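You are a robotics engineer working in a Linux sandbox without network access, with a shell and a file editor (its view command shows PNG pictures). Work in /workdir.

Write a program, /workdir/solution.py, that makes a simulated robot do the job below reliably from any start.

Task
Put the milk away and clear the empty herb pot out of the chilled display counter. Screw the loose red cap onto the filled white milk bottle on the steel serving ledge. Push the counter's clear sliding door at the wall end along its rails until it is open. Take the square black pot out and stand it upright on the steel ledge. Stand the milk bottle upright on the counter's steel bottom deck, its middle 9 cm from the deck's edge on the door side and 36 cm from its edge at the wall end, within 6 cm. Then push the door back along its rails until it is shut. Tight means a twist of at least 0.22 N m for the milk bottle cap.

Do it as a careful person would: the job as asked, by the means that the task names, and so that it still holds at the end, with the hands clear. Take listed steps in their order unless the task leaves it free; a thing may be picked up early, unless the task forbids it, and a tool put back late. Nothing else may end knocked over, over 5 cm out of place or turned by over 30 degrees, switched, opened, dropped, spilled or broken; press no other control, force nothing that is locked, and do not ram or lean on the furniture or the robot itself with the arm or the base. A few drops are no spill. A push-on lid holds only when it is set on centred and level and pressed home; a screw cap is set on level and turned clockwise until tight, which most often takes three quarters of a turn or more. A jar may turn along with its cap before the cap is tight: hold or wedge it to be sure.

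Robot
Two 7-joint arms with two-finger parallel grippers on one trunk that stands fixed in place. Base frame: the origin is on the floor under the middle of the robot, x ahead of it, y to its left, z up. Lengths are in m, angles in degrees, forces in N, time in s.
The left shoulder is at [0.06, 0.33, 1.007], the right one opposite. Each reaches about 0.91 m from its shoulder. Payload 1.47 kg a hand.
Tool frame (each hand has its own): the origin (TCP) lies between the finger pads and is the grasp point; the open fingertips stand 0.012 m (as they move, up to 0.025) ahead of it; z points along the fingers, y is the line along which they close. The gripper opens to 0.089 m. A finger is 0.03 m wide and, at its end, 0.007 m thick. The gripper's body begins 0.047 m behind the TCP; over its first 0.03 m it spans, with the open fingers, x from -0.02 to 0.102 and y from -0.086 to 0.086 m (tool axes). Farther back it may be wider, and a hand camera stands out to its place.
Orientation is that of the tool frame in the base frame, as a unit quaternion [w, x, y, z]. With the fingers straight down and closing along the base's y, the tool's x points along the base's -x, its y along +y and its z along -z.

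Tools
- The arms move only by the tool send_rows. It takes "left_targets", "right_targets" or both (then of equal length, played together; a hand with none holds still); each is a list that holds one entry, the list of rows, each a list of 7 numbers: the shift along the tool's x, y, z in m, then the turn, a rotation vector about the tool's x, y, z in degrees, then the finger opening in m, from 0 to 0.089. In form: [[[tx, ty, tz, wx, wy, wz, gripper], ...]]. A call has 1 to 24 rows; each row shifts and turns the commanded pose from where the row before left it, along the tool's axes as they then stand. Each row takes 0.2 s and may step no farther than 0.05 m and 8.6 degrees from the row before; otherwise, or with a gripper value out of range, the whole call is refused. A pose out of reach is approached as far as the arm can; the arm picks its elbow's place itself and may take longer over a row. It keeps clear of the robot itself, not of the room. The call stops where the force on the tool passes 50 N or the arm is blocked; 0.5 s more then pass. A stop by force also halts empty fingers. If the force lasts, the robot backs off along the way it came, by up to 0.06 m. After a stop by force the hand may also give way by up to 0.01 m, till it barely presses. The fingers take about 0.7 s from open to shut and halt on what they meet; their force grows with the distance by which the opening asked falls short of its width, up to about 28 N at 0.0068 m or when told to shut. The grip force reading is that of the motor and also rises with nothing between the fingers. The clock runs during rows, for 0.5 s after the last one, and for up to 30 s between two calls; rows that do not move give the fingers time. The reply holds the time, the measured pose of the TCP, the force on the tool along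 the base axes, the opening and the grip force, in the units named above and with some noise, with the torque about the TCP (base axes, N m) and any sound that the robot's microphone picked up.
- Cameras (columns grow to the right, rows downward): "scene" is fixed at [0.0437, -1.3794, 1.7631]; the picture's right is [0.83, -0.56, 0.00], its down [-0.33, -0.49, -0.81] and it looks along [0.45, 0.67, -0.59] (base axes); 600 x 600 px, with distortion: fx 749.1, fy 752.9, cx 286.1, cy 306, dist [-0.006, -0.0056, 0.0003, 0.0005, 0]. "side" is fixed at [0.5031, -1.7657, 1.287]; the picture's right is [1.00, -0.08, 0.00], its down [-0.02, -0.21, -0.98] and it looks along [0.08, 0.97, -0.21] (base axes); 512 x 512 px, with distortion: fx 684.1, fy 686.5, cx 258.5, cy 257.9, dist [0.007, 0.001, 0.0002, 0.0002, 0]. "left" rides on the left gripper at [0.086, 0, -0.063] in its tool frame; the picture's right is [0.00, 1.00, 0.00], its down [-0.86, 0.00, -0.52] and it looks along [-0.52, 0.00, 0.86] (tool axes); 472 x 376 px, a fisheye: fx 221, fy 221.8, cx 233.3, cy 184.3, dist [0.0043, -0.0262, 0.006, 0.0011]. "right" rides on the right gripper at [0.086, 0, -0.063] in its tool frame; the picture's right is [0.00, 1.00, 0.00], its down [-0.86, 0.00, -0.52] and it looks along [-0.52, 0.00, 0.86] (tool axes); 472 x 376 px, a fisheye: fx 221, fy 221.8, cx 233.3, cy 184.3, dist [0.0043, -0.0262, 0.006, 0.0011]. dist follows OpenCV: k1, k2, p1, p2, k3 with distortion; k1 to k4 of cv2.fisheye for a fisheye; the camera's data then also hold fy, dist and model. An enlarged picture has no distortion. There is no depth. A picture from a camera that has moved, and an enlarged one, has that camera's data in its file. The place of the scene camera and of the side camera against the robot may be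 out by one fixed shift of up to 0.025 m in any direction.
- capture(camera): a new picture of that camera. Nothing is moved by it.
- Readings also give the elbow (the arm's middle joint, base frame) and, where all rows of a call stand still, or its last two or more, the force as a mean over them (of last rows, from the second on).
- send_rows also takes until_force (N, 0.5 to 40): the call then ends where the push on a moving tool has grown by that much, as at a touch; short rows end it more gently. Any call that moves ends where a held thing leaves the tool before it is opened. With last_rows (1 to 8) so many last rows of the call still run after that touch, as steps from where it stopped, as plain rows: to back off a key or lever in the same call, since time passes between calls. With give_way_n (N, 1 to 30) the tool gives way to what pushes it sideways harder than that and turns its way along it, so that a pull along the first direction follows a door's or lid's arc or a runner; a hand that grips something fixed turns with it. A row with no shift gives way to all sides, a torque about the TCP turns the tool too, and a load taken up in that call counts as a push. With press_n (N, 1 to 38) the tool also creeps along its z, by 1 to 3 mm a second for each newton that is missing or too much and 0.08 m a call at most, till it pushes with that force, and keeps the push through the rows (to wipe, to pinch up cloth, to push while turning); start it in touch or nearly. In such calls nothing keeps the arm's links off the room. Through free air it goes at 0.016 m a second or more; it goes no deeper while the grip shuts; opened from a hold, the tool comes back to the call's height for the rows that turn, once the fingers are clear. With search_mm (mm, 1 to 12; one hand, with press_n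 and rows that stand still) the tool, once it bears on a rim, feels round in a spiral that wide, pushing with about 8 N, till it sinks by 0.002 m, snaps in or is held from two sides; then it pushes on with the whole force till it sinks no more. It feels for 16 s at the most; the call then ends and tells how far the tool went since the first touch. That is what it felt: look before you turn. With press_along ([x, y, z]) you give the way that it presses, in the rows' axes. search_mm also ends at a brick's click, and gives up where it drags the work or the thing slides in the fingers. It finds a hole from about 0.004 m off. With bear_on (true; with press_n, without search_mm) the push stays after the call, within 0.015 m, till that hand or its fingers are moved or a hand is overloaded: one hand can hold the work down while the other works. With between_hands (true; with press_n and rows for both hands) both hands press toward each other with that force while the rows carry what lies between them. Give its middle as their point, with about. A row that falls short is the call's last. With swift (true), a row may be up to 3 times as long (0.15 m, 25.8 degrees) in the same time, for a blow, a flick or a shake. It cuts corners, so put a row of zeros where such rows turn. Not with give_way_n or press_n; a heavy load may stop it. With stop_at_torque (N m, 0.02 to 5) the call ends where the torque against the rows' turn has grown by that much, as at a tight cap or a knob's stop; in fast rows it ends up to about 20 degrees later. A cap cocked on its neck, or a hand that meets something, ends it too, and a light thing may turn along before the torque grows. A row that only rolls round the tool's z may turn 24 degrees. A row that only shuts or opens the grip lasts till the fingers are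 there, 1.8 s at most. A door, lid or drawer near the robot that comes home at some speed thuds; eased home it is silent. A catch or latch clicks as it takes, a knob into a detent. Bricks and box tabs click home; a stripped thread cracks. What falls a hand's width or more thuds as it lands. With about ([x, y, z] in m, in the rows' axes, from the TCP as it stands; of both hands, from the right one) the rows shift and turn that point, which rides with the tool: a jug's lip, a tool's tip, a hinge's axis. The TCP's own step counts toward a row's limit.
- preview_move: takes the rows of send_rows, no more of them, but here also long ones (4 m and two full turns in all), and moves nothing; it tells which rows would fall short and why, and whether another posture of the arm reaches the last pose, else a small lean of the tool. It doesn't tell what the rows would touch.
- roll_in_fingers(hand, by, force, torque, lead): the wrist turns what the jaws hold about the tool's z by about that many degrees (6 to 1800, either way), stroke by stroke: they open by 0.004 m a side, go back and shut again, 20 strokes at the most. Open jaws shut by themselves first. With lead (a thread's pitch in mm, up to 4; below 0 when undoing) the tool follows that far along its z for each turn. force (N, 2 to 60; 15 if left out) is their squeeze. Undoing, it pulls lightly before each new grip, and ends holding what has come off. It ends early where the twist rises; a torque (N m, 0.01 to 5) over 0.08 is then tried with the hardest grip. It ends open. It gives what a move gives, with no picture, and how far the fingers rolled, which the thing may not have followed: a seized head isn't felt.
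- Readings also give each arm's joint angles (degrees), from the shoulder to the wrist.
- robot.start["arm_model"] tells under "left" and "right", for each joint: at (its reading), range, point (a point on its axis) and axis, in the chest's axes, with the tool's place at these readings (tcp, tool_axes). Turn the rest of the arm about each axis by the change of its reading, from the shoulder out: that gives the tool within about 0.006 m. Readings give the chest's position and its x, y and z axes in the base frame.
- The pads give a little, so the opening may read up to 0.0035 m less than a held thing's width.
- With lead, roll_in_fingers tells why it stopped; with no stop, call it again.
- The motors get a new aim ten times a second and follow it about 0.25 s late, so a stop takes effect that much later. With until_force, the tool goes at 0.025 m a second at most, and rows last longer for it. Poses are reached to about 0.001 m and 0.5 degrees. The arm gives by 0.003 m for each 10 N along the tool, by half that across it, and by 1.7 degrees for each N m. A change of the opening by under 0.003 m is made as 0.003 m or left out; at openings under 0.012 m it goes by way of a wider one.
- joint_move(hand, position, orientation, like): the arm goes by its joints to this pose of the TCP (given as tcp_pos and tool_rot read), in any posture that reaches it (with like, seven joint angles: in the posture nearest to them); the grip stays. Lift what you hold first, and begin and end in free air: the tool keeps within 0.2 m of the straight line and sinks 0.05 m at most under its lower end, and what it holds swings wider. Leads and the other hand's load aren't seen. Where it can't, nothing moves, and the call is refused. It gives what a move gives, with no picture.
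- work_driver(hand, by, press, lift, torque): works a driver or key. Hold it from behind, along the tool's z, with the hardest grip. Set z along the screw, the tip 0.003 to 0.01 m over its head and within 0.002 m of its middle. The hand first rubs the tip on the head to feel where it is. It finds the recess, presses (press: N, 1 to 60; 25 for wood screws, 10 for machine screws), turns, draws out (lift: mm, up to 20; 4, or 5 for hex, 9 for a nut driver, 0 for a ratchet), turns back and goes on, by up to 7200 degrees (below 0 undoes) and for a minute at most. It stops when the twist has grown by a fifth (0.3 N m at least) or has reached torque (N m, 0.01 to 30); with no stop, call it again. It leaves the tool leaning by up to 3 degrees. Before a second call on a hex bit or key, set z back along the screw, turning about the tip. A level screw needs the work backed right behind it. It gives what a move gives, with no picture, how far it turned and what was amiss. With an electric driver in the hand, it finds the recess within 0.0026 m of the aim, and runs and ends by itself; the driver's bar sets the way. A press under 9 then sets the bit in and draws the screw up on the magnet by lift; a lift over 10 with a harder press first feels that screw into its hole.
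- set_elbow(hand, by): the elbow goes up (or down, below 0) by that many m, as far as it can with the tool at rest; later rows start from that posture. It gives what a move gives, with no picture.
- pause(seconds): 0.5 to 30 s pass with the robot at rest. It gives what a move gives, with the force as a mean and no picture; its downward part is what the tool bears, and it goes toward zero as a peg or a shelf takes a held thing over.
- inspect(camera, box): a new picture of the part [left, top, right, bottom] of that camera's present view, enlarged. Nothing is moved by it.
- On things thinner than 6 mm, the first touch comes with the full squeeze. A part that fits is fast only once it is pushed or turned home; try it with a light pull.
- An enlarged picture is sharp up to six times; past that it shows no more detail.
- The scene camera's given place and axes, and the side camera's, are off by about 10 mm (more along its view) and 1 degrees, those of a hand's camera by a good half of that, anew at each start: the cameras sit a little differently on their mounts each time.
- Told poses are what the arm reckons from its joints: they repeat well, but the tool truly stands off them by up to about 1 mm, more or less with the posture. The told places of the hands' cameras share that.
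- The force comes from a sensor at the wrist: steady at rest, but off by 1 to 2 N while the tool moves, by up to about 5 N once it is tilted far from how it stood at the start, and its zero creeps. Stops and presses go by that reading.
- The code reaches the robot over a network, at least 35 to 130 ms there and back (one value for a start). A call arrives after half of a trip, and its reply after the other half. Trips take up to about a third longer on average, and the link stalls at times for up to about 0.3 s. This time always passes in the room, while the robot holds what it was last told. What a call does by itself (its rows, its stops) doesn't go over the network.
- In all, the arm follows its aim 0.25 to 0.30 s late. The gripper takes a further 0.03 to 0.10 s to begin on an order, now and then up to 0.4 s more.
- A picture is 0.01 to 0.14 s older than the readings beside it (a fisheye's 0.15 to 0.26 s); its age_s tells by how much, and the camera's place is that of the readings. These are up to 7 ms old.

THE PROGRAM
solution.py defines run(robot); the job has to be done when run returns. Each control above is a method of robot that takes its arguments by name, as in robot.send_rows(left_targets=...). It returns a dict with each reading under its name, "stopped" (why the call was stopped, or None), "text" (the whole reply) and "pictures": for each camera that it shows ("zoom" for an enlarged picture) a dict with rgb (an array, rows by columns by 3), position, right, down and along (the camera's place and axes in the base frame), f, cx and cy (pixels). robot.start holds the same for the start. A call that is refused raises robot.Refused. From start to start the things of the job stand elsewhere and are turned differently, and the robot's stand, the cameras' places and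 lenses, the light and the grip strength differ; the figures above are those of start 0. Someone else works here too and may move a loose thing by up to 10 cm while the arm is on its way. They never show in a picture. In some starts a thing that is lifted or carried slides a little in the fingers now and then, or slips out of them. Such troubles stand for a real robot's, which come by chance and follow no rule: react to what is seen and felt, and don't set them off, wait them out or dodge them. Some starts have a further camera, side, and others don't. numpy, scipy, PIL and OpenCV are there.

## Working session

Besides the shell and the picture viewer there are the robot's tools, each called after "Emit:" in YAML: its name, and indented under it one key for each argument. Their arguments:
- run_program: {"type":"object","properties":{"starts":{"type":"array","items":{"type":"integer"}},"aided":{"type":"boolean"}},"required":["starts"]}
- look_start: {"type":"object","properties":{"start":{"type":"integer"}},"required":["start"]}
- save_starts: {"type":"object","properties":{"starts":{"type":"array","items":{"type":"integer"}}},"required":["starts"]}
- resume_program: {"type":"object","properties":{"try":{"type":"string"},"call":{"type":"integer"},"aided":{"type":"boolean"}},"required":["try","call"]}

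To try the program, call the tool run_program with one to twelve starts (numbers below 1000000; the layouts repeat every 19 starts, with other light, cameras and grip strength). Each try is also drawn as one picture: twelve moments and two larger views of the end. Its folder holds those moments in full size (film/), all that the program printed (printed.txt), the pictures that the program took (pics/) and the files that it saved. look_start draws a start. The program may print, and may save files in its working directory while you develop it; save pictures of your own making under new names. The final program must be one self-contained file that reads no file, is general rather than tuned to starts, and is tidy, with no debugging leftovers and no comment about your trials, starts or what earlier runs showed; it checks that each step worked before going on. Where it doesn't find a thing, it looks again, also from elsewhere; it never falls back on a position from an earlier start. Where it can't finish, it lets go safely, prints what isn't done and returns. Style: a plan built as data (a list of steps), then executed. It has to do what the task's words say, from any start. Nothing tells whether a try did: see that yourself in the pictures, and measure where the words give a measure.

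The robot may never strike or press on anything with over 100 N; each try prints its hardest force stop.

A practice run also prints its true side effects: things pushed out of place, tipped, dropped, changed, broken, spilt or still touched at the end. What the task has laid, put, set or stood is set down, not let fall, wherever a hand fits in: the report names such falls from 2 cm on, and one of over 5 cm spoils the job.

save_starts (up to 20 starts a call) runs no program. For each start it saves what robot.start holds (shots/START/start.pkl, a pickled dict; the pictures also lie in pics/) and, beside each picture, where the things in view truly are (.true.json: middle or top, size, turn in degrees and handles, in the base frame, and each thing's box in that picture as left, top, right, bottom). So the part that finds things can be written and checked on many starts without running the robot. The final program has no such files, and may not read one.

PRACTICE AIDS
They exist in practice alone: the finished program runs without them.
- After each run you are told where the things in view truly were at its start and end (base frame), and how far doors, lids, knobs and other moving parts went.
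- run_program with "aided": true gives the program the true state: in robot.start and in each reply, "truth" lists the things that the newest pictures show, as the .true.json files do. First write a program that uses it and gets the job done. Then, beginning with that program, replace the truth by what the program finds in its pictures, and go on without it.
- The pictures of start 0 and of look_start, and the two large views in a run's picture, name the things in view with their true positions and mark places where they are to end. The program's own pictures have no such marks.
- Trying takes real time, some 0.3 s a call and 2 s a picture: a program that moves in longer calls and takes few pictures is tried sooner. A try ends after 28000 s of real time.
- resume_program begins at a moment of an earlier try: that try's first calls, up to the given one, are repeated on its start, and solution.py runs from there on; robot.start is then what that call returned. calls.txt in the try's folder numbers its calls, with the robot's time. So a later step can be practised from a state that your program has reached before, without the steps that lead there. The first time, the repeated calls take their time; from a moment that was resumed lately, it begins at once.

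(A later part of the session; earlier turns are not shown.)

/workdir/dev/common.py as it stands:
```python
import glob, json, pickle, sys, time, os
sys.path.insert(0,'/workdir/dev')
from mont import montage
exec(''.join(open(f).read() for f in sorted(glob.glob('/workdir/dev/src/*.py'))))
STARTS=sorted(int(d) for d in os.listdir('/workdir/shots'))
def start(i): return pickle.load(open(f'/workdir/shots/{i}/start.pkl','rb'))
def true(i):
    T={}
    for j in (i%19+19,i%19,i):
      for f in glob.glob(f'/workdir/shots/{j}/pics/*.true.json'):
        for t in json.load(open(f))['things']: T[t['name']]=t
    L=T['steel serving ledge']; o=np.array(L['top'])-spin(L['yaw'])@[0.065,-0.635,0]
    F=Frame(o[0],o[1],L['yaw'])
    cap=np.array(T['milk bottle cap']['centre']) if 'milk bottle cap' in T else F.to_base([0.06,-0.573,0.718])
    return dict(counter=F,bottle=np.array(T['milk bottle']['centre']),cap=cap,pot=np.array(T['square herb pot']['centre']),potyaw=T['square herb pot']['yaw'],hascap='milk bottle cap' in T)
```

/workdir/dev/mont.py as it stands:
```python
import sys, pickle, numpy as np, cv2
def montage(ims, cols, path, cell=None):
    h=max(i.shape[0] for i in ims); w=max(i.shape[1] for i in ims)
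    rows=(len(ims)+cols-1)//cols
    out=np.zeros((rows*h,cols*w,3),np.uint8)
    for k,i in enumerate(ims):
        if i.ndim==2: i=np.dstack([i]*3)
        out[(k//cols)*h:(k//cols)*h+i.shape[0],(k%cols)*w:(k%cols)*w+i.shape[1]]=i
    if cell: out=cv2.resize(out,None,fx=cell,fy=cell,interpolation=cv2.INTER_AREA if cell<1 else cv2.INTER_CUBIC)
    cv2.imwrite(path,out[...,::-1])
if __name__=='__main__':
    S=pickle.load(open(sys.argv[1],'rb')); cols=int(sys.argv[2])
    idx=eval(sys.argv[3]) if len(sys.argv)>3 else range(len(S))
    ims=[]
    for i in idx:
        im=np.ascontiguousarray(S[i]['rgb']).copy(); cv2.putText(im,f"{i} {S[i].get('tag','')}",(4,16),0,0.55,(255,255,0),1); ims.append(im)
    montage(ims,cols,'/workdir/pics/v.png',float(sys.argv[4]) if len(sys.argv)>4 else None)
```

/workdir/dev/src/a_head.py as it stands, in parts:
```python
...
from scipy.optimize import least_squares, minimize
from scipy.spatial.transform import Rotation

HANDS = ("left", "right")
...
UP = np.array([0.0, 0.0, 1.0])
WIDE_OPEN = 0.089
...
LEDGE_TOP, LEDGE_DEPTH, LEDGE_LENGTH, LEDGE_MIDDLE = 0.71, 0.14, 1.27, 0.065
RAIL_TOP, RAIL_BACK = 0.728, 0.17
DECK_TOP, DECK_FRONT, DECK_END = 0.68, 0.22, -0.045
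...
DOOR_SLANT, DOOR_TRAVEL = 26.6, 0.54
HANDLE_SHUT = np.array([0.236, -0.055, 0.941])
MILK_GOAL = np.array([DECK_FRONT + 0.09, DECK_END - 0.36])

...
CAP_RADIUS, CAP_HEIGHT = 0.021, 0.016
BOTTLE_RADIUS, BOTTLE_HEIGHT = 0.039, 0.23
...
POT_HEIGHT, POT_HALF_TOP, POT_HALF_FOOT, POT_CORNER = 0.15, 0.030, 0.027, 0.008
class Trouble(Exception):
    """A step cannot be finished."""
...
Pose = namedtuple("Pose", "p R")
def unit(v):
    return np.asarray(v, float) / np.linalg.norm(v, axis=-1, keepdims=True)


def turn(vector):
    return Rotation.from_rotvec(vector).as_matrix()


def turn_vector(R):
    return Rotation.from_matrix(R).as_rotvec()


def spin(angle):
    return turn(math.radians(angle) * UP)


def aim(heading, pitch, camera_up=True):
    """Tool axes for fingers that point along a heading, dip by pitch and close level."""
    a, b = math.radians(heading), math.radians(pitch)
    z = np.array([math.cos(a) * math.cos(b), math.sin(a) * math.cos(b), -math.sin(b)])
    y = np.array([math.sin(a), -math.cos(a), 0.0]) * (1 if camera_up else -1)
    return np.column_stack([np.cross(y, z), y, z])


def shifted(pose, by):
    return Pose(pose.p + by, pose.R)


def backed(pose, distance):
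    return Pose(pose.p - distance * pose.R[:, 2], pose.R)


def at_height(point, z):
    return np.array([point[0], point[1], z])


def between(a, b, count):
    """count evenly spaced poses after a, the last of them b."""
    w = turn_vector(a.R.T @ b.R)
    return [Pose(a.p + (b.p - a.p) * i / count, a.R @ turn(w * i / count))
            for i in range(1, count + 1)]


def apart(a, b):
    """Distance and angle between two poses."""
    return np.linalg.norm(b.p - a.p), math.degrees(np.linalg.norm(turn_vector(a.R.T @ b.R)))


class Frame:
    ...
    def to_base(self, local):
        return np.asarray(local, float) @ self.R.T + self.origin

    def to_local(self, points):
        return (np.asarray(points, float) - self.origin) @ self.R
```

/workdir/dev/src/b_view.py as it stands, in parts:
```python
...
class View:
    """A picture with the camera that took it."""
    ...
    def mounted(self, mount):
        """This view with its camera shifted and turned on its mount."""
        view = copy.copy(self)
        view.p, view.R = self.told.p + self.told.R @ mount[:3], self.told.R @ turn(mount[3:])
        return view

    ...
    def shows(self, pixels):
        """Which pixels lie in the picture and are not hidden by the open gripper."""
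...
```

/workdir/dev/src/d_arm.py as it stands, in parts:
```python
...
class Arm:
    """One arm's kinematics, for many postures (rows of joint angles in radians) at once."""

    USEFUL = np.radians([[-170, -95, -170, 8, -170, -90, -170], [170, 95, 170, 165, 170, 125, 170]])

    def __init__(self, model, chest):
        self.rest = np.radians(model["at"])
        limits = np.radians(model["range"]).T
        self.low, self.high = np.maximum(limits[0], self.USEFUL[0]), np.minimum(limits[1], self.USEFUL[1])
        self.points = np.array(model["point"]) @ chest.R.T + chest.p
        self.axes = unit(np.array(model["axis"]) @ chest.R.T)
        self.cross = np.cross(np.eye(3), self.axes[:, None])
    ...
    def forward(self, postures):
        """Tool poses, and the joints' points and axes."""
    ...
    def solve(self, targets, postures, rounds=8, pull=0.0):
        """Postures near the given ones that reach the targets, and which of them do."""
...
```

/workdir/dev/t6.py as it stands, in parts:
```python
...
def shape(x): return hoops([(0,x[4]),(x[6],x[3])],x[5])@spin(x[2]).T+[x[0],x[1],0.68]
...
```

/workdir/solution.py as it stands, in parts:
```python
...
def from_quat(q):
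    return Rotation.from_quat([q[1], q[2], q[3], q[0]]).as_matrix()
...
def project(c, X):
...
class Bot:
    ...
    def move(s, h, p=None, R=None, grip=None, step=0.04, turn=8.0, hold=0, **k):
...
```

View /workdir/start0/pics/000_side.png

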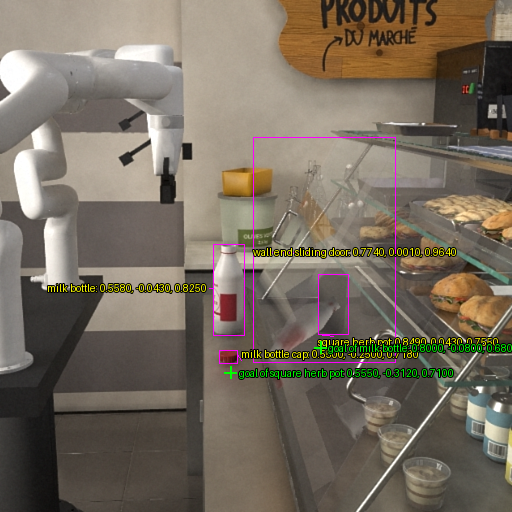

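```bash
cd /workdir && python - <<'E'
import re
p='dev/src/a_head.py'; s=open(p).read()
s=s.replace("from scipy.spatial.transform import Rotation\n","from scipy.sparse.csgraph import dijkstra\nfrom scipy.spatial.transform import Rotation\n")
s=s.replace('''HANDLE_SHUT = np.array([0.236, -0.055, 0.941])
''','''DOOR_OUT = np.array([-math.cos(math.radians(DOOR_SLANT)), 0.0, math.sin(math.radians(DOOR_SLANT))])
DOOR_UP = np.array([DOOR_OUT[2], 0.0, -DOOR_OUT[0]])
DOOR_MIDDLE, DOOR_HALF_WIDTH = np.array([0.284, -0.322, 0.964]), 0.32
HANDLE_SHUT, HANDLE_THICKNESS = np.array([0.236, -0.055, 0.941]), 0.011
''')
open(p,'w').write(s)
p='dev/src/d_arm.py'; s=open(p).read()
s=s.replace("[-170, -95, -170, 8, -170, -90, -170], [170, 95, 170, 165, 170, 125, 170]","[-160, -95, -160, 34, -168, -88, -168], [160, 95, 160, 163, 168, 122, 168]")
open(p,'w').write(s)
E
cat > dev/src/e_room.py <<'E'
# --------------------------------------------------------------------------- keeping clear

# A box with rounded edges; with two of its half sizes zero it is a rod.
Solid = namedtuple("Solid", "centre R half radius")


def block(x, y, z):
    low, high = np.array([x, y, z], float).T
    return Solid((low + high) / 2, np.eye(3), (high - low) / 2, 0.0)


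def rod(a, b, radius):
    a, b = np.asarray(a, float), np.asarray(b, float)
    axes = np.linalg.svd([b - a])[2].T
    return Solid((a + b) / 2, axes, np.array([np.linalg.norm(b - a) / 2, 0.0, 0.0]), radius)


def slanted(centre, half, radius=0.0):
    """A solid whose sizes count out of the door, along it and up it."""
    return Solid(centre, np.column_stack([DOOR_OUT, [0, 1, 0], DOOR_UP]), np.array(half), radius)


def gaps(points, solids):
    """Each point's distance from the nearest solid."""
    nearest = np.full(points.shape[:-1], np.inf)
    for centre, R, half, radius in solids:
        outside = np.maximum(np.abs((points - centre) @ R) - half, 0)
        nearest = np.minimum(nearest, np.sqrt(np.einsum("...i,...i", outside, outside)) - radius)
    return nearest


WHOLE_LENGTH = (-LEDGE_LENGTH, 0.0)
SUPPORTS = [
    block((0.0, RAIL_BACK), WHOLE_LENGTH, (0.0, LEDGE_TOP)),
    block((LEDGE_DEPTH, RAIL_BACK), WHOLE_LENGTH, (0.0, RAIL_TOP)),
    block((0.0, 1.0), WHOLE_LENGTH, (0.0, DECK_TOP)),
]
FITTINGS = [
    block((0.32, 1.0), WHOLE_LENGTH, (0.926, 1.0)),                         # lower shelf and trays
    block((0.385, 1.0), WHOLE_LENGTH, (0.915, 1.25)),                       # lamp and upper shelf
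    block((0.33, 1.0), (-LEDGE_LENGTH, 0.03), (1.19, 1.32)),                # glass top
    block((0.55, 1.0), WHOLE_LENGTH, (0.0, 0.9)),                           # goods at the back
    rod((0.52, -0.115, 0.6), (0.52, -0.115, 0.75), 0.055),                  # steel tin
    rod((0.189, -0.023, 0.699), (0.522, -0.023, 1.2), 0.006),               # post
    slanted(DOOR_MIDDLE * [1, 0, 1] - 0.2 * DOOR_OUT, (0.22, 0.004, 0.3)),  # end pane
    slanted(DOOR_MIDDLE + 0.0156 * DOOR_OUT - [0, 0.627, 0], (0.003, DOOR_HALF_WIDTH, 0.3)),  # other door
    slanted(HANDLE_SHUT - [0, 1.16, 0], (0.02, 0.0, 0.05), 0.01),           # its handle
    block((-0.06, 1.0), (0.135, 0.7), (0.0, 0.78)),                         # side table
    block((-0.03, 1.0), (0.22, 0.7), (0.0, 1.1)),                           # what stands on it
    block((-2.0, 1.0), (0.58, 1.0), (0.0, 2.5)),                            # wall
]
PLATFORM = block((-0.4, 0.19), (-0.5, 0.5), (0.0, 0.745))


def thing_solids(thing):
    foot = thing.foot
    if thing.kind.name == "pot":
        half = np.array([POT_HALF_TOP, POT_HALF_TOP, POT_HEIGHT / 2]) - POT_CORNER
        return [Solid(foot + POT_HEIGHT / 2 * UP, spin(thing.yaw), half, POT_CORNER)]
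    if thing.kind.name == "cap":
        return [rod(foot - 0.01 * UP, foot, CAP_RADIUS + 0.003)]
    return [rod(foot, foot + 0.158 * UP, BOTTLE_RADIUS), rod(foot, foot + 0.22 * UP, 0.023)]


def fingertips(opening):
    """How far the fingertips stand ahead of the TCP."""
    return math.sqrt(0.055 ** 2 - (opening / 2 - 0.009) ** 2) - 0.030


def hand_rods(opening):
    """The last link, the gripper and its camera as rods in the tool's axes."""
    y, tip = opening / 2, fingertips(opening)
    rods = [((0, 0, -0.16), (0, 0, -0.26), 0.048), ((0, -0.02, -0.12), (0, 0.02, -0.12), 0.039),
            ((0, -0.036, -0.077), (0, 0.036, -0.077), 0.027),
            ((-0.046, 0, -0.098), (-0.046, 0, -0.118), 0.021),
            ((0.04, 0, -0.13), (0.08, 0, -0.1), 0.013), ((0.094, -0.004, -0.09), (0.094, 0.004, -0.09), 0.022)]
    for side in (1, -1):
        knuckle = (0, side * (y + 0.027), tip - 0.066)
        rods += [((0, side * (y + 0.014), tip - 0.046), knuckle, 0.015),
                 (knuckle, (0, side * 0.055, -0.092), 0.016)]
        rods += [((x, side * (y + 0.0035), tip - 0.004), (x, side * (y + 0.008), tip - 0.036), 0.0055)
                 for x in (-0.011, 0.0, 0.011)]
    return rods


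def arm_rods(points, axes):
    """The upper arm, elbow, forearm and wrist as rods, for each posture."""
    forearm = axes[:, 4] * np.sum((points[:, 4] - points[:, 3]) * axes[:, 4], 1, keepdims=True)
    return [((points[:, 0] + points[:, 2]) / 2, points[:, 2], 0.085),
            (points[:, 3] - 0.04 * axes[:, 3], points[:, 3] + 0.04 * axes[:, 3], 0.08),
            (points[:, 4] - forearm, points[:, 4], 0.065),
            (points[:, 4] - 0.025 * axes[:, 5], points[:, 4] + 0.025 * axes[:, 5], 0.06)]


def beads(rods):
    """Centres and radii of balls that fill the rods."""
    centres, radii = [], []
    for a, b, radius in rods:
        a, b = np.asarray(a, float), np.asarray(b, float)
        for share in np.linspace(0, 1, 2 + int(np.linalg.norm(b - a, axis=-1).max() / (1.6 * radius))):
            centres.append(a + share * (b - a))
            radii.append(radius)
    return np.stack(centres, -2), np.array(radii)


def clearance(arm, postures, opening, solids):
    """For each posture, how far the arm and its hand stay from the solids."""
    tool, points, axes = arm.forward(postures)
    (hand, small), (links, large) = beads(hand_rods(opening)), beads(arm_rods(points, axes))
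    centres = np.concatenate([hand @ tool.R.transpose(0, 2, 1) + tool.p[:, None], links], 1)
    return (gaps(centres, solids) - np.concatenate([small, large])).min(1)


def arm_solids(arm, posture, opening):
    tool, points, axes = arm.forward(posture[None])
    return ([rod(a[0], b[0], radius) for a, b, radius in arm_rods(points, axes)]
            + [rod(tool.R[0] @ a + tool.p[0], tool.R[0] @ b + tool.p[0], radius)
               for a, b, radius in hand_rods(opening) if radius > 0.01]
            + [rod(arm.shoulder - 0.1 * UP, arm.shoulder, 0.09)])


class Room:
    """Where the counter, its door and the loose things were last found."""

    def __init__(self, counter):
        self.counter, self.door, self.things = counter, 0.0, {}

    def handle(self, door):
        return self.counter.to_base(HANDLE_SHUT - [0, door, 0])

    def solids(self, without=()):
        """All that stands in the room, but for the things and parts named."""
        slide = np.array([0.0, self.door, 0.0])
        parts = {"supports": SUPPORTS, "fittings": FITTINGS,
                 "door": [slanted(DOOR_MIDDLE - slide, (0.003, DOOR_HALF_WIDTH, 0.3))],
                 "handle": [slanted(HANDLE_SHUT - slide - 0.016 * DOOR_OUT, (0.016, 0.0, 0.05), 0.006)]}
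        found = [s._replace(centre=self.counter.to_base(s.centre), R=self.counter.R @ s.R)
                 for name, solids in parts.items() if name not in without for s in solids]
        return found + [s for name, thing in self.things.items() if name not in without
                        for s in thing_solids(thing)]


E
cat > dev/src/f_plan.py <<'E'
# --------------------------------------------------------------------------- planning motions

# keys: tool poses that are joined by straight lines; note: what the caller wants back with it.
Route = namedtuple("Route", "hand keys opening cost note", defaults=(0.0, None))
Choice = namedtuple("Choice", "route first last clearance cost")

AMPLE, FREE_AIR, LEAST = 0.03, 0.022, 0.003
JOINT_WEIGHTS = np.array([1.0, 1.0, 0.8, 0.8, 0.5, 0.5, 0.2])
SEEDS = np.radians([[20, 20, 0, 100, 0, -20, 0], [60, 40, -50, 110, -40, -40, 30],
                    [-10, 40, 50, 110, 40, -40, -30], [60, -20, -30, 100, 0, 80, -140],
                    [60, -20, -30, 100, 0, 80, 140], [60, 40, -50, 110, 130, 50, -120]])


def rehearse(arm, routes, seeds, solids, entry, posture_cost):
    """Follow routes of one opening from each seed posture; gives the best Choice or None."""
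    opening = routes[0].opening
    p = np.array([[key.p for key in route.keys] for route in routes])
    R = np.array([[key.R for key in route.keys] for route in routes])
    which = np.repeat(np.arange(len(routes)), len(seeds))
    first, reached = arm.solve(Pose(p[which, 0], R[which, 0]), np.tile(seeds, (len(routes), 1)),
                               *((24, 0.15) if entry else (8, 0.0)))
    which, first = which[reached], first[reached]
    if not len(which):
        return None
    now, strain = first, np.zeros(len(which))
    least = clearance(arm, now, opening, solids) if entry else np.full(len(which), AMPLE)
    keep = least >= FREE_AIR
    for k in range(p.shape[1] - 1):
        shift, swing = p[:, k + 1] - p[:, k], turn_vector(R[:, k].transpose(0, 2, 1) @ R[:, k + 1])
        count = 1 + int(max(np.linalg.norm(shift, axis=1).max() / 0.03, np.linalg.norm(swing, axis=1).max() / 0.2))
        for share in np.arange(1, count + 1) / count:
            which, first, now, least, strain = (a[keep] for a in (which, first, now, least, strain))
            if not len(which):
                return None
            before = now
            now, reached = arm.solve(Pose(p[which, k] + share * shift[which],
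                                          R[which, k] @ turn(share * swing[which])), before, 4)
            least = np.minimum(least, clearance(arm, now, opening, solids))
            spare = np.minimum(now - arm.low, arm.high - now)[:, :6].min(1)
            strain = np.maximum(strain, 1 - spare / 0.25)
            keep = reached & (least >= LEAST) & (np.abs(now - before).max(1) < 0.45)
    cost = (np.array([route.cost for route in routes])[which] + posture_cost(first, now)
            + 4 * np.maximum(0, 1 - least / AMPLE) ** 2 + 1.5 * strain ** 2)
    best = np.argmin(np.where(keep, cost, np.inf))
    return Choice(routes[which[best]], first[best], now[best], least[best], cost[best]) if keep.any() else None


def way_through_air(arm, start, goal, opening, solids):
    """Postures that lead from start to goal by straight moves of the joints."""
    ends = clearance(arm, np.array([start, goal]), opening, solids)

    def free(a, b):
        steps = np.linspace(a, b, 3 + int(np.abs((b - a) * JOINT_WEIGHTS).sum() / 0.04))
        wanted = np.minimum.reduce([end - 0.002 + 0.1 * np.linalg.norm((steps - posture) * JOINT_WEIGHTS, axis=1)
                                    for end, posture in zip(ends, (start, goal))])
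        return np.all(clearance(arm, steps, opening, solids) >= np.minimum(wanted, 0.045))

    if free(start, goal):
        return [goal]
    random = np.random.default_rng(0)
    nodes = start + random.random((500, 1)) * (goal - start)
    nodes = np.clip(nodes + random.normal(size=nodes.shape) * random.uniform(0.1, 0.6, (500, 1)), arm.low, arm.high)
    nodes = np.vstack([start, goal, nodes[clearance(arm, nodes, opening, solids) > 0.055][:90]])
    lengths = np.linalg.norm((nodes[:, None] - nodes) * JOINT_WEIGHTS, axis=2) + 0.1
    tried = set()
    while True:
        before = dijkstra(lengths, indices=0, return_predecessors=True)[1]
        if before[1] < 0:
            raise Trouble("no free way for the arm")
        path = [1]
        while path[0]:
            path.insert(0, before[path[0]])
        for a, b in zip(path, path[1:]):
            if (a, b) not in tried and not free(nodes[a], nodes[b]):
                lengths[a, b] = lengths[b, a] = 0
                break
            tried.add((a, b))
        else:
            return list(nodes[path[1:]])


E
cat > dev/t9.py <<'E'
from common import *
s=start(0)
chest=Pose(np.array(s['chest position']),np.eye(3))
arms={h:Arm(s['arm_model'][h],chest) for h in HANDS}
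print(fingertips(0.089),fingertips(0.041),fingertips(0.0))
def pot_grasps(pot,counter,pinch=True):
    out=[]
    headings=[counter.yaw+a for a in range(-60,61,10)]
    for heading in headings:
        off=abs((heading-pot.yaw+45)%90-45)
        half=(POT_HALF_TOP-POT_CORNER)*(math.cos(math.radians(off))+math.sin(math.radians(off)))+POT_CORNER
        for pitch,depth,up in ((2,.045,True),(4,.03,True),(12,.03,True),(22,.022,True),(35,.018,True),(50,.016,True),(50,.016,False),(68,.016,False)):
            R=aim(heading,pitch,up); g=Pose(pot.foot+(POT_HEIGHT-depth)*UP,R)
            out.append((g,0.089 if half>0.034 else 0.08,min(off,45-off+8)/25,('side',round(heading-counter.yaw),pitch,up,round(off))))
    if pinch:
      for k in range(4):
        heading=pot.yaw+90*k
        if abs((heading-counter.yaw+180)%360-180)>90: continue
        for side in (1,-1):
          for pitch in (55,70,85):
            for up in (True,False):
                R=aim(heading,pitch,up); a=math.radians(pitch)
                d=0.02+0.015*math.cos(a); fw=aim(heading,0)[:,2]
                tip=pot.foot+(POT_HEIGHT-0.02)*UP+fw*d/2/math.tan(a)+side*0.029*R[:,1]
                out.append((Pose(tip-0.024*R[:,2],R),0.026,1.0,('pinch',round((heading-counter.yaw+180)%360-180),pitch,up,side)))
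    return out
for i in range(19):
  T=true(i); F=T['counter']; room=Room(F); room.door=0.54
  pot=Thing(POT,at_height(T['pot'],DECK_TOP),T['potyaw'])
  room.things['bottle']=Thing(CAPPED_BOTTLE,at_height(T['bottle'],LEDGE_TOP),0)
  line=f"{i} {np.round(F.to_local(pot.foot)[:2],2)}"
  t=time.time()
  for without in ((),('bottle',)):
    best=[]
    for h in HANDS:
        G=pot_grasps(pot,F)
        for op in set(g[1] for g in G):
            routes=[]
            for g,o,c,n in G:
                if o!=op: continue
                near=backed(g,0.07 if n[0]=='side' else 0.045)
                for b,r in ((0.1,0.06),(0.05,0.15)):
                    hz=unit(g.R[:,2]*[1,1,0])
                    routes.append(Route(h,[shifted(near,-b*hz+r*UP),near,g,shifted(g,0.008*UP)],o,c,n))
            ch=rehearse(arms[h],routes,SEEDS,room.solids(without)+[PLATFORM],True,lambda a,b:0.3*(np.abs(a[:,4])>1.6))
            if ch: best.append(ch)
    best.sort(key=lambda c:c.cost)
    line+='\n    '+' | '.join(f"{c.route.hand[0]} {c.route.note} cl {c.clearance*1000:.0f} cost {c.cost:.1f}" for c in best[:3])
  print(line,f'{time.time()-t:.1f}s')
E
cd dev && python t9.py
```

```text
0.01200892762258994 0.023784291386983986 0.024258639865002145
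0 [ 0.36 -0.28]
    l ('side', -40, 2, True, 7) cl 18 cost 1.7 | l ('side', -10, 4, True, 23) cl 18 cost 2.5
    l ('side', 10, 4, True, 43) cl 18 cost 1.3 | l ('side', -40, 2, True, 7) cl 18 cost 1.7 | r ('side', 10, 4, True, 43) cl 18 cost 1.9 2.2s
1 [ 0.33 -0.2 ]
    l ('side', 10, 12, True, 1) cl 34 cost 0.3 | l ('side', -30, 12, True, 41) cl 25 cost 1.0
    l ('side', 10, 12, True, 1) cl 34 cost 0.3 | l ('side', 30, 12, True, 19) cl 25 cost 0.9 2.3s
2 [ 0.27 -0.38]
    l ('side', -30, 35, True, 44) cl 42 cost 0.4 | r ('side', 20, 68, False, 4) cl 22 cost 0.4 | r ('side', 30, 35, True, 14) cl 32 cost 0.6
    l ('side', 20, 22, True, 4) cl 50 cost 0.2 | r ('side', 20, 22, True, 4) cl 50 cost 0.2 | l ('side', -30, 22, True, 44) cl 53 cost 0.4 3.4s
3 [ 0.32 -0.35]
    l ('side', -50, 12, True, 3) cl 25 cost 0.6 | r ('side', 30, 22, True, 13) cl 22 cost 0.8 | l ('side', -30, 22, True, 17) cl 23 cost 0.9
    l ('side', 0, 22, True, 43) cl 31 cost 0.4 | r ('side', 0, 22, True, 43) cl 31 cost 0.5 | l ('side', -50, 12, True, 3) cl 25 cost 0.6 3.3s
4 [ 0.31 -0.42]
    r ('side', 0, 50, False, 4) cl 19 cost 0.7 | r ('side', -10, 50, False, 14) cl 18 cost 1.2 | r ('pinch', 4, 55, False, 1) cl 15 cost 2.0
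    r ('side', 0, 22, True, 4) cl 38 cost 0.2 | r ('side', -40, 12, True, 44) cl 40 cost 0.4 | l ('side', -40, 22, True, 44) cl 24 cost 1.6 3.2s
5 [ 0.35 -0.24]
    l ('side', 0, 12, True, 2) cl 16 cost 1.2 | l ('side', 10, 12, True, 12) cl 15 cost 1.8
    l ('side', 30, 4, True, 32) cl 21 cost 1.2 | l ('side', 0, 12, True, 2) cl 16 cost 1.2 2.8s
6 [ 0.27 -0.42]
    r ('side', 30, 68, False, 41) cl 22 cost 0.8 | r ('side', 0, 68, False, 11) cl 20 cost 0.9 | r ('pinch', -11, 70, False, -1) cl 26 cost 1.1
    l ('side', -10, 22, True, 1) cl 50 cost 0.0 | r ('side', -10, 22, True, 1) cl 50 cost 0.0 | l ('side', -60, 35, True, 41) cl 34 cost 0.5 3.6s
7 [ 0.26 -0.07]
    l ('side', 60, 35, True, 2) cl 17 cost 0.9 | l ('pinch', 58, 70, False, 1) cl 16 cost 1.9 | l ('side', 40, 35, True, 18) cl 9 cost 2.7
    l ('side', 60, 35, True, 2) cl 17 cost 0.9 | l ('pinch', 58, 70, False, 1) cl 16 cost 1.9 | l ('side', 40, 35, True, 18) cl 9 cost 2.7 3.3s
8 [ 0.38 -0.3 ]
    l ('side', -40, 2, True, 11) cl 14 cost 2.3 | l ('side', 0, 4, True, 39) cl 8 cost 3.3
    l ('side', -40, 2, True, 11) cl 14 cost 2.3 | l ('side', 0, 4, True, 39) cl 8 cost 3.3 2.4s
9 [ 0.28 -0.47]
    r ('pinch', 21, 70, False, 1) cl 22 cost 1.3 | r ('side', -40, 68, False, 29) cl 15 cost 2.1 | l ('pinch', -69, 55, True, 1) cl 6 cost 3.5
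    l ('side', -60, 35, True, 9) cl 26 cost 0.4 | r ('side', -30, 12, True, 39) cl 24 cost 0.7 | l ('side', -30, 22, True, 39) cl 24 cost 0.7 3.3s
10 [ 0.35 -0.2 ]
    l ('side', 20, 4, True, 1) cl 18 cost 1.0 | l ('side', -30, 4, True, 39) cl 21 cost 2.6
    l ('side', 30, 4, True, 9) cl 21 cost 0.8 | l ('side', 40, 4, True, 19) cl 15 cost 1.9 2.2s
11 [ 0.33 -0.4 ]
    r ('side', 20, 22, True, 44) cl 14 cost 1.5 | r ('pinch', -24, 55, False, -1) cl 3 cost 4.2
    r ('side', -30, 12, True, 6) cl 28 cost 0.3 | r ('side', -10, 12, True, 14) cl 37 cost 0.9 | r ('pinch', -24, 55, False, -1) cl 3 cost 4.2 2.7s
12 [ 0.28 -0.24]
    l ('side', -20, 22, True, 2) cl 54 cost 0.1 | l ('side', 30, 50, False, 42) cl 39 cost 0.4 | r ('side', 30, 35, True, 42) cl 29 cost 0.4
    l ('side', -20, 22, True, 2) cl 54 cost 0.1 | l ('side', 30, 12, True, 42) cl 31 cost 0.4 | r ('side', 30, 22, True, 42) cl 54 cost 0.4 4.1s
13 [ 0.42 -0.33]
    l ('side', -10, 2, True, 7) cl 14 cost 1.7
    l ('side', 0, 2, True, 3) cl 14 cost 1.6 | l ('side', 20, 2, True, 23) cl 14 cost 2.1 1.6s
14 [ 0.25 -0.4 ]
    l ('side', -20, 35, True, 5) cl 32 cost 0.2 | r ('side', -20, 68, False, 5) cl 36 cost 0.2 | l ('side', -60, 35, True, 45) cl 51 cost 0.3
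    l ('side', -20, 22, True, 5) cl 53 cost 0.2 | r ('side', -20, 22, True, 5) cl 53 cost 0.2 | l ('side', -60, 35, True, 45) cl 51 cost 0.3 3.8s
15 [ 0.37 -0.3 ]
    l ('side', 0, 4, True, 7) cl 18 cost 1.2 | l ('side', -40, 2, True, 43) cl 18 cost 1.6
    l ('side', 0, 4, True, 7) cl 18 cost 1.2 | l ('side', -40, 2, True, 43) cl 18 cost 1.6 2.4s
16 [ 0.35 -0.08]
    
    l ('side', 40, 2, True, 11) cl 15 cost 1.4 1.8s
17 [ 0.27 -0.34]
    l ('side', -60, 35, True, 1) cl 38 cost 0.0 | r ('side', 30, 68, False, 1) cl 28 cost 0.1 | l ('side', -20, 22, True, 41) cl 53 cost 0.5
    l ('side', -60, 35, True, 1) cl 38 cost 0.0 | r ('side', 30, 22, True, 1) cl 53 cost 0.0 | l ('side', -20, 22, True, 41) cl 53 cost 0.5 3.5s
18 [ 0.29 -0.25]
    l ('side', 20, 12, True, 4) cl 30 cost 0.2 | r ('side', 20, 22, True, 4) cl 40 cost 0.2 | l ('side', -20, 22, True, 44) cl 54 cost 0.4
    l ('side', 20, 12, True, 4) cl 30 cost 0.2 | r ('side', 20, 22, True, 4) cl 54 cost 0.2 | l ('side', -20, 22, True, 44) cl 54 cost 0.4 3.9s
```

```bash
cd /workdir
python - <<'E'
p='/workdir/dev/src/f_plan.py'; s=open(p).read()
a=s.index('# keys: tool poses'); b=s.index('def way_through_air')
s=s[:a]+'''# keys: tool poses that are joined by straight lines. start: the posture at the first key, or
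# None where the arm comes there through free air. note: what the caller wants back with it.
Route = namedtuple("Route", "hand keys opening cost start note", defaults=(0.0, None, None))
Choice = namedtuple("Choice", "route trail clearance cost")

AMPLE, FREE_AIR, LEAST = 0.03, 0.022, 0.003
JOINT_WEIGHTS = np.array([1.0, 1.0, 0.8, 0.8, 0.5, 0.5, 0.2])
SEEDS = np.radians([[20, 20, 0, 100, 0, -20, 0], [60, 40, -50, 110, -40, -40, 30],
                    [-10, 40, 50, 110, 40, -40, -30], [60, -20, -30, 100, 0, 80, -140],
                    [60, -20, -30, 100, 0, 80, 140], [60, 40, -50, 110, 130, 50, -120]])


def rehearse(arm, posture, routes, solids):
    """Try routes of one opening and one number of keys on the model; gives those that work."""
    opening = routes[0].opening
    p = np.array([[key.p for key in route.keys] for route in routes])
    R = np.array([[key.R for key in route.keys] for route in routes])
    if routes[0].start is None:
        seeds = np.vstack([posture, SEEDS])
        which = np.repeat(np.arange(len(routes)), len(seeds))
        now, keep = arm.solve(Pose(p[which, 0], R[which, 0]), np.tile(seeds, (len(routes), 1)), 24, 0.15)
        least = clearance(arm, now, opening, solids)
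        keep &= least >= FREE_AIR
    else:
        which, now = np.arange(len(routes)), np.array([route.start for route in routes])
        least, keep = np.full(len(routes), AMPLE), np.full(len(routes), True)
    trail = now[:, None]
    for k in range(p.shape[1] - 1):
        shift, swing = p[:, k + 1] - p[:, k], turn_vector(R[:, k].transpose(0, 2, 1) @ R[:, k + 1])
        count = 1 + int(np.linalg.norm([shift / 0.03, swing / 0.2], axis=2).max())
        for share in np.arange(1, count + 1) / count:
            which, trail, least = which[keep], trail[keep], least[keep]
            if not len(which):
                return []
            now, reached = arm.solve(Pose(p[which, k] + share * shift[which],
                                          R[which, k] @ turn(share * swing[which])), trail[:, -1], 4)
            least = np.minimum(least, clearance(arm, now, opening, solids))
            keep = reached & (least >= LEAST) & (np.abs(now - trail[:, -1]).max(1) < 0.45)
            trail = np.concatenate([trail, now[:, None]], 1)
    spare = np.minimum(trail - arm.low, arm.high - trail).min((1, 2))
    cost = (np.array([route.cost for route in routes])[which]
            + 4 * np.maximum(0, 1 - least / AMPLE) ** 2 + np.maximum(0, 1 - spare / 0.25) ** 2)
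    if routes[0].start is None:
        cost += 0.12 * np.linalg.norm((trail[:, 0] - posture) * JOINT_WEIGHTS, axis=1)
    return [Choice(routes[which[i]], trail[i], least[i], cost[i]) for i in np.flatnonzero(keep)]


'''+s[b:]
open(p,'w').write(s)
p='/workdir/dev/src/a_head.py'; s=open(p).read()
a=s.index('def between'); b=s.index('def apart')
s=s[:a]+'''def between(a, b, shares):
    """Poses at these shares of the way from a to b."""
    swing = turn_vector(a.R.T @ b.R)
    return [Pose(a.p + share * (b.p - a.p), a.R @ turn(share * swing)) for share in shares]


'''+s[b:]
open(p,'w').write(s)
E
cat > dev/src/g_body.py <<'E'
# --------------------------------------------------------------------------- the robot

class Body:
    """The robot's controls and its latest readings."""

    def __init__(self, robot):
        self.robot, self.readings = robot, dict(robot.start)
        chest = Pose(np.array(robot.start["chest position"]), np.array(robot.start["chest axes"]).T)
        self.arms = {hand: Arm(robot.start["arm_model"][hand], chest) for hand in HANDS}
        self.openings = {hand: WIDE_OPEN for hand in HANDS}
        self.mounts = {hand: np.zeros(6) for hand in HANDS}
        self.first_views = {hand: View(robot.start["pictures"][hand], hand) for hand in HANDS}
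        self.first_poses = {hand: self.pose(hand) for hand in HANDS}

    def call(self, control, **arguments):
        reply = getattr(self.robot, control)(**arguments)
        self.readings.update(reply)
        TRACE(self, control, arguments, reply)
        return reply

    def pose(self, hand):
        w, x, y, z = self.readings[hand + "_tool_rot"]
        return Pose(np.array(self.readings[hand + "_tcp_pos"]), Rotation.from_quat([x, y, z, w]).as_matrix())

    def posture(self, hand):
        return np.radians(self.readings[hand + "_joint angles"])

    def width(self, hand):
        return self.readings[hand + "_width"]

    def force(self, hand):
        return np.array(self.readings[hand + "_ft_force"])

    def torque(self, hand):
        return np.array(self.readings[hand + "_ft_torque"])

    def send(self, hand, steps, **options):
        """Play steps (shift and turn) as rows; gives why they were stopped, or None."""
        rows = [[*map(float, step), float(self.openings[hand])] for step in steps]
        for calls_left in range(math.ceil(len(rows) / 24), 0, -1):
            count = math.ceil(len(rows) / calls_left)
            stopped = self.call("send_rows", **{hand + "_targets": [rows[:count]]}, **options)["stopped"]
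            if stopped:
                return stopped
            rows = rows[count:]
        return None

    def follow(self, hand, poses, **options):
        poses = [self.pose(hand)] + poses
        return self.send(hand, [[*(b.p - a.p) @ a.R, *np.degrees(turn_vector(a.R.T @ b.R))]
                                for a, b in zip(poses, poses[1:])], **options)

    def glide(self, hand, keys, pace=0.035):
        """Move through the poses in straight lines, easing in and out at each."""
        for key in keys:
            distance, angle = apart(self.pose(hand), key)
            count = 2 + int(math.pi / 2 * max(distance / pace, angle / 8))
            shares = (1 - np.cos(np.linspace(0, np.pi, count + 1)[1:])) / 2
            stopped = self.follow(hand, between(self.pose(hand), key, shares))
            if stopped:
                return stopped
        return None

    def creep(self, hand, key, force, pace=0.005):
        """Move slowly to the pose; gives whether a touch ended the move."""
        distance, angle = apart(self.pose(hand), key)
        count = 1 + int(max(distance / pace, angle / 3))
        return bool(self.follow(hand, between(self.pose(hand), key, np.arange(1, count + 1) / count),
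                                until_force=force))

    def grip(self, hand, opening):
        """Drive the fingers to an opening; gives the opening that they reach."""
        self.openings[hand] = opening
        self.send(hand, np.zeros((3, 6)))
        return self.width(hand)

    def hop(self, hand, posture):
        """Go by the joints to the posture."""
        tool = self.arms[hand].forward(posture[None])[0]
        x, y, z, w = Rotation.from_matrix(tool.R[0]).as_quat().tolist()
        return self.call("joint_move", hand=hand, position=tool.p[0].tolist(), orientation=[w, x, y, z],
                         like=np.degrees(posture).tolist())["stopped"]

    def picture(self, hand):
        return View(self.call("capture", camera=hand)["pictures"][hand], hand).mounted(self.mounts[hand])

    def zoom(self, hand, points):
        """An enlarged picture of the points, or None where the camera does not face them."""
        then, now, view = self.first_poses[hand], self.pose(hand), self.first_views[hand].mounted(self.mounts[hand])
        pixels = view.project((points - now.p) @ now.R @ then.R.T + then.p)
        if view.shows(pixels).mean() < 0.6:
            return None
        low, high = pixels.min(0), pixels.max(0)
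        size = int(np.clip((high - low).max() * 1.2 + 36, 80, view.size.min()))
        left, top = np.clip((low + high - size) / 2, 0, view.size - size).astype(int).tolist()
        reply = self.call("inspect", camera=hand, box=[left, top, left + size, top + size])
        return View(reply["pictures"]["zoom"], hand).mounted(self.mounts[hand])


E
python - <<'E'
import pickle
S=pickle.load(open('/workdir/runs/003_start0/shots.pkl','rb'))
for i,s in enumerate(S): print(i,s['cam'],s['tag'],s['box'],[k for k in s if k not in('read',)] if i<2 else '')
E
cat runs/003_start0/calls.txt | head -8; ls runs/003_start0/pics | head
```

```text
0 left cal None ['position', 'right', 'down', 'along', 'f', 'cx', 'cy', 'fy', 'dist', 'model', 'age_s', 'rgb', 'cam', 'tag', 'box']
1 left cap [121, 92, 191, 162] ['position', 'right', 'down', 'along', 'f', 'cx', 'cy', 'age_s', 'rgb', 'cam', 'tag', 'box']
2 left mouth [244, 146, 344, 246] 
3 left cal None 
4 left cap [184, 0, 254, 67] 
5 left mouth [153, 152, 253, 252] 
6 left cal None 
7 left cap [283, 68, 353, 138] 
8 left mouth [98, 93, 198, 193] 
9 right cal None 
10 right cap [122, 91, 192, 161] 
11 right mouth [245, 147, 345, 247] 
12 right cal None 
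13 right cap [210, 141, 280, 211] 
14 right mouth [221, 43, 321, 143] 
15 right cal None 
16 right cap [282, 69, 352, 139] 
17 right mouth [99, 93, 199, 193] 
18 left prehold None 
19 left hold None 
20 side  [130, 150, 330, 390] 
21 right precap None 
22 right held [156, 120, 316, 280] 
23 right over [156, 120, 316, 280] 
24 side  [180, 190, 280, 290] 
25 side  [180, 190, 280, 290] 
26 side  [180, 190, 280, 290] 
27 right done [156, 120, 316, 280] 
1 1.9 s send_rows
2 4.8 s send_rows
3 4.9 s capture
4 5.0 s inspect
5 5.2 s inspect
6 8.3 s send_rows
7 8.4 s capture
8 8.6 s inspect
000_left.json
000_left.png
000_right.json
000_right.png
000_scene.json
000_scene.png
000_side.json
000_side.png
003_left.json
003_left.png
```

```bash
cd /workdir && python dev/mont.py runs/003_start0/shots.pkl 4 "[0,1,2,5,9,14,18,19,21,22,23,27]" 0.8
```

```text
(no output)
```

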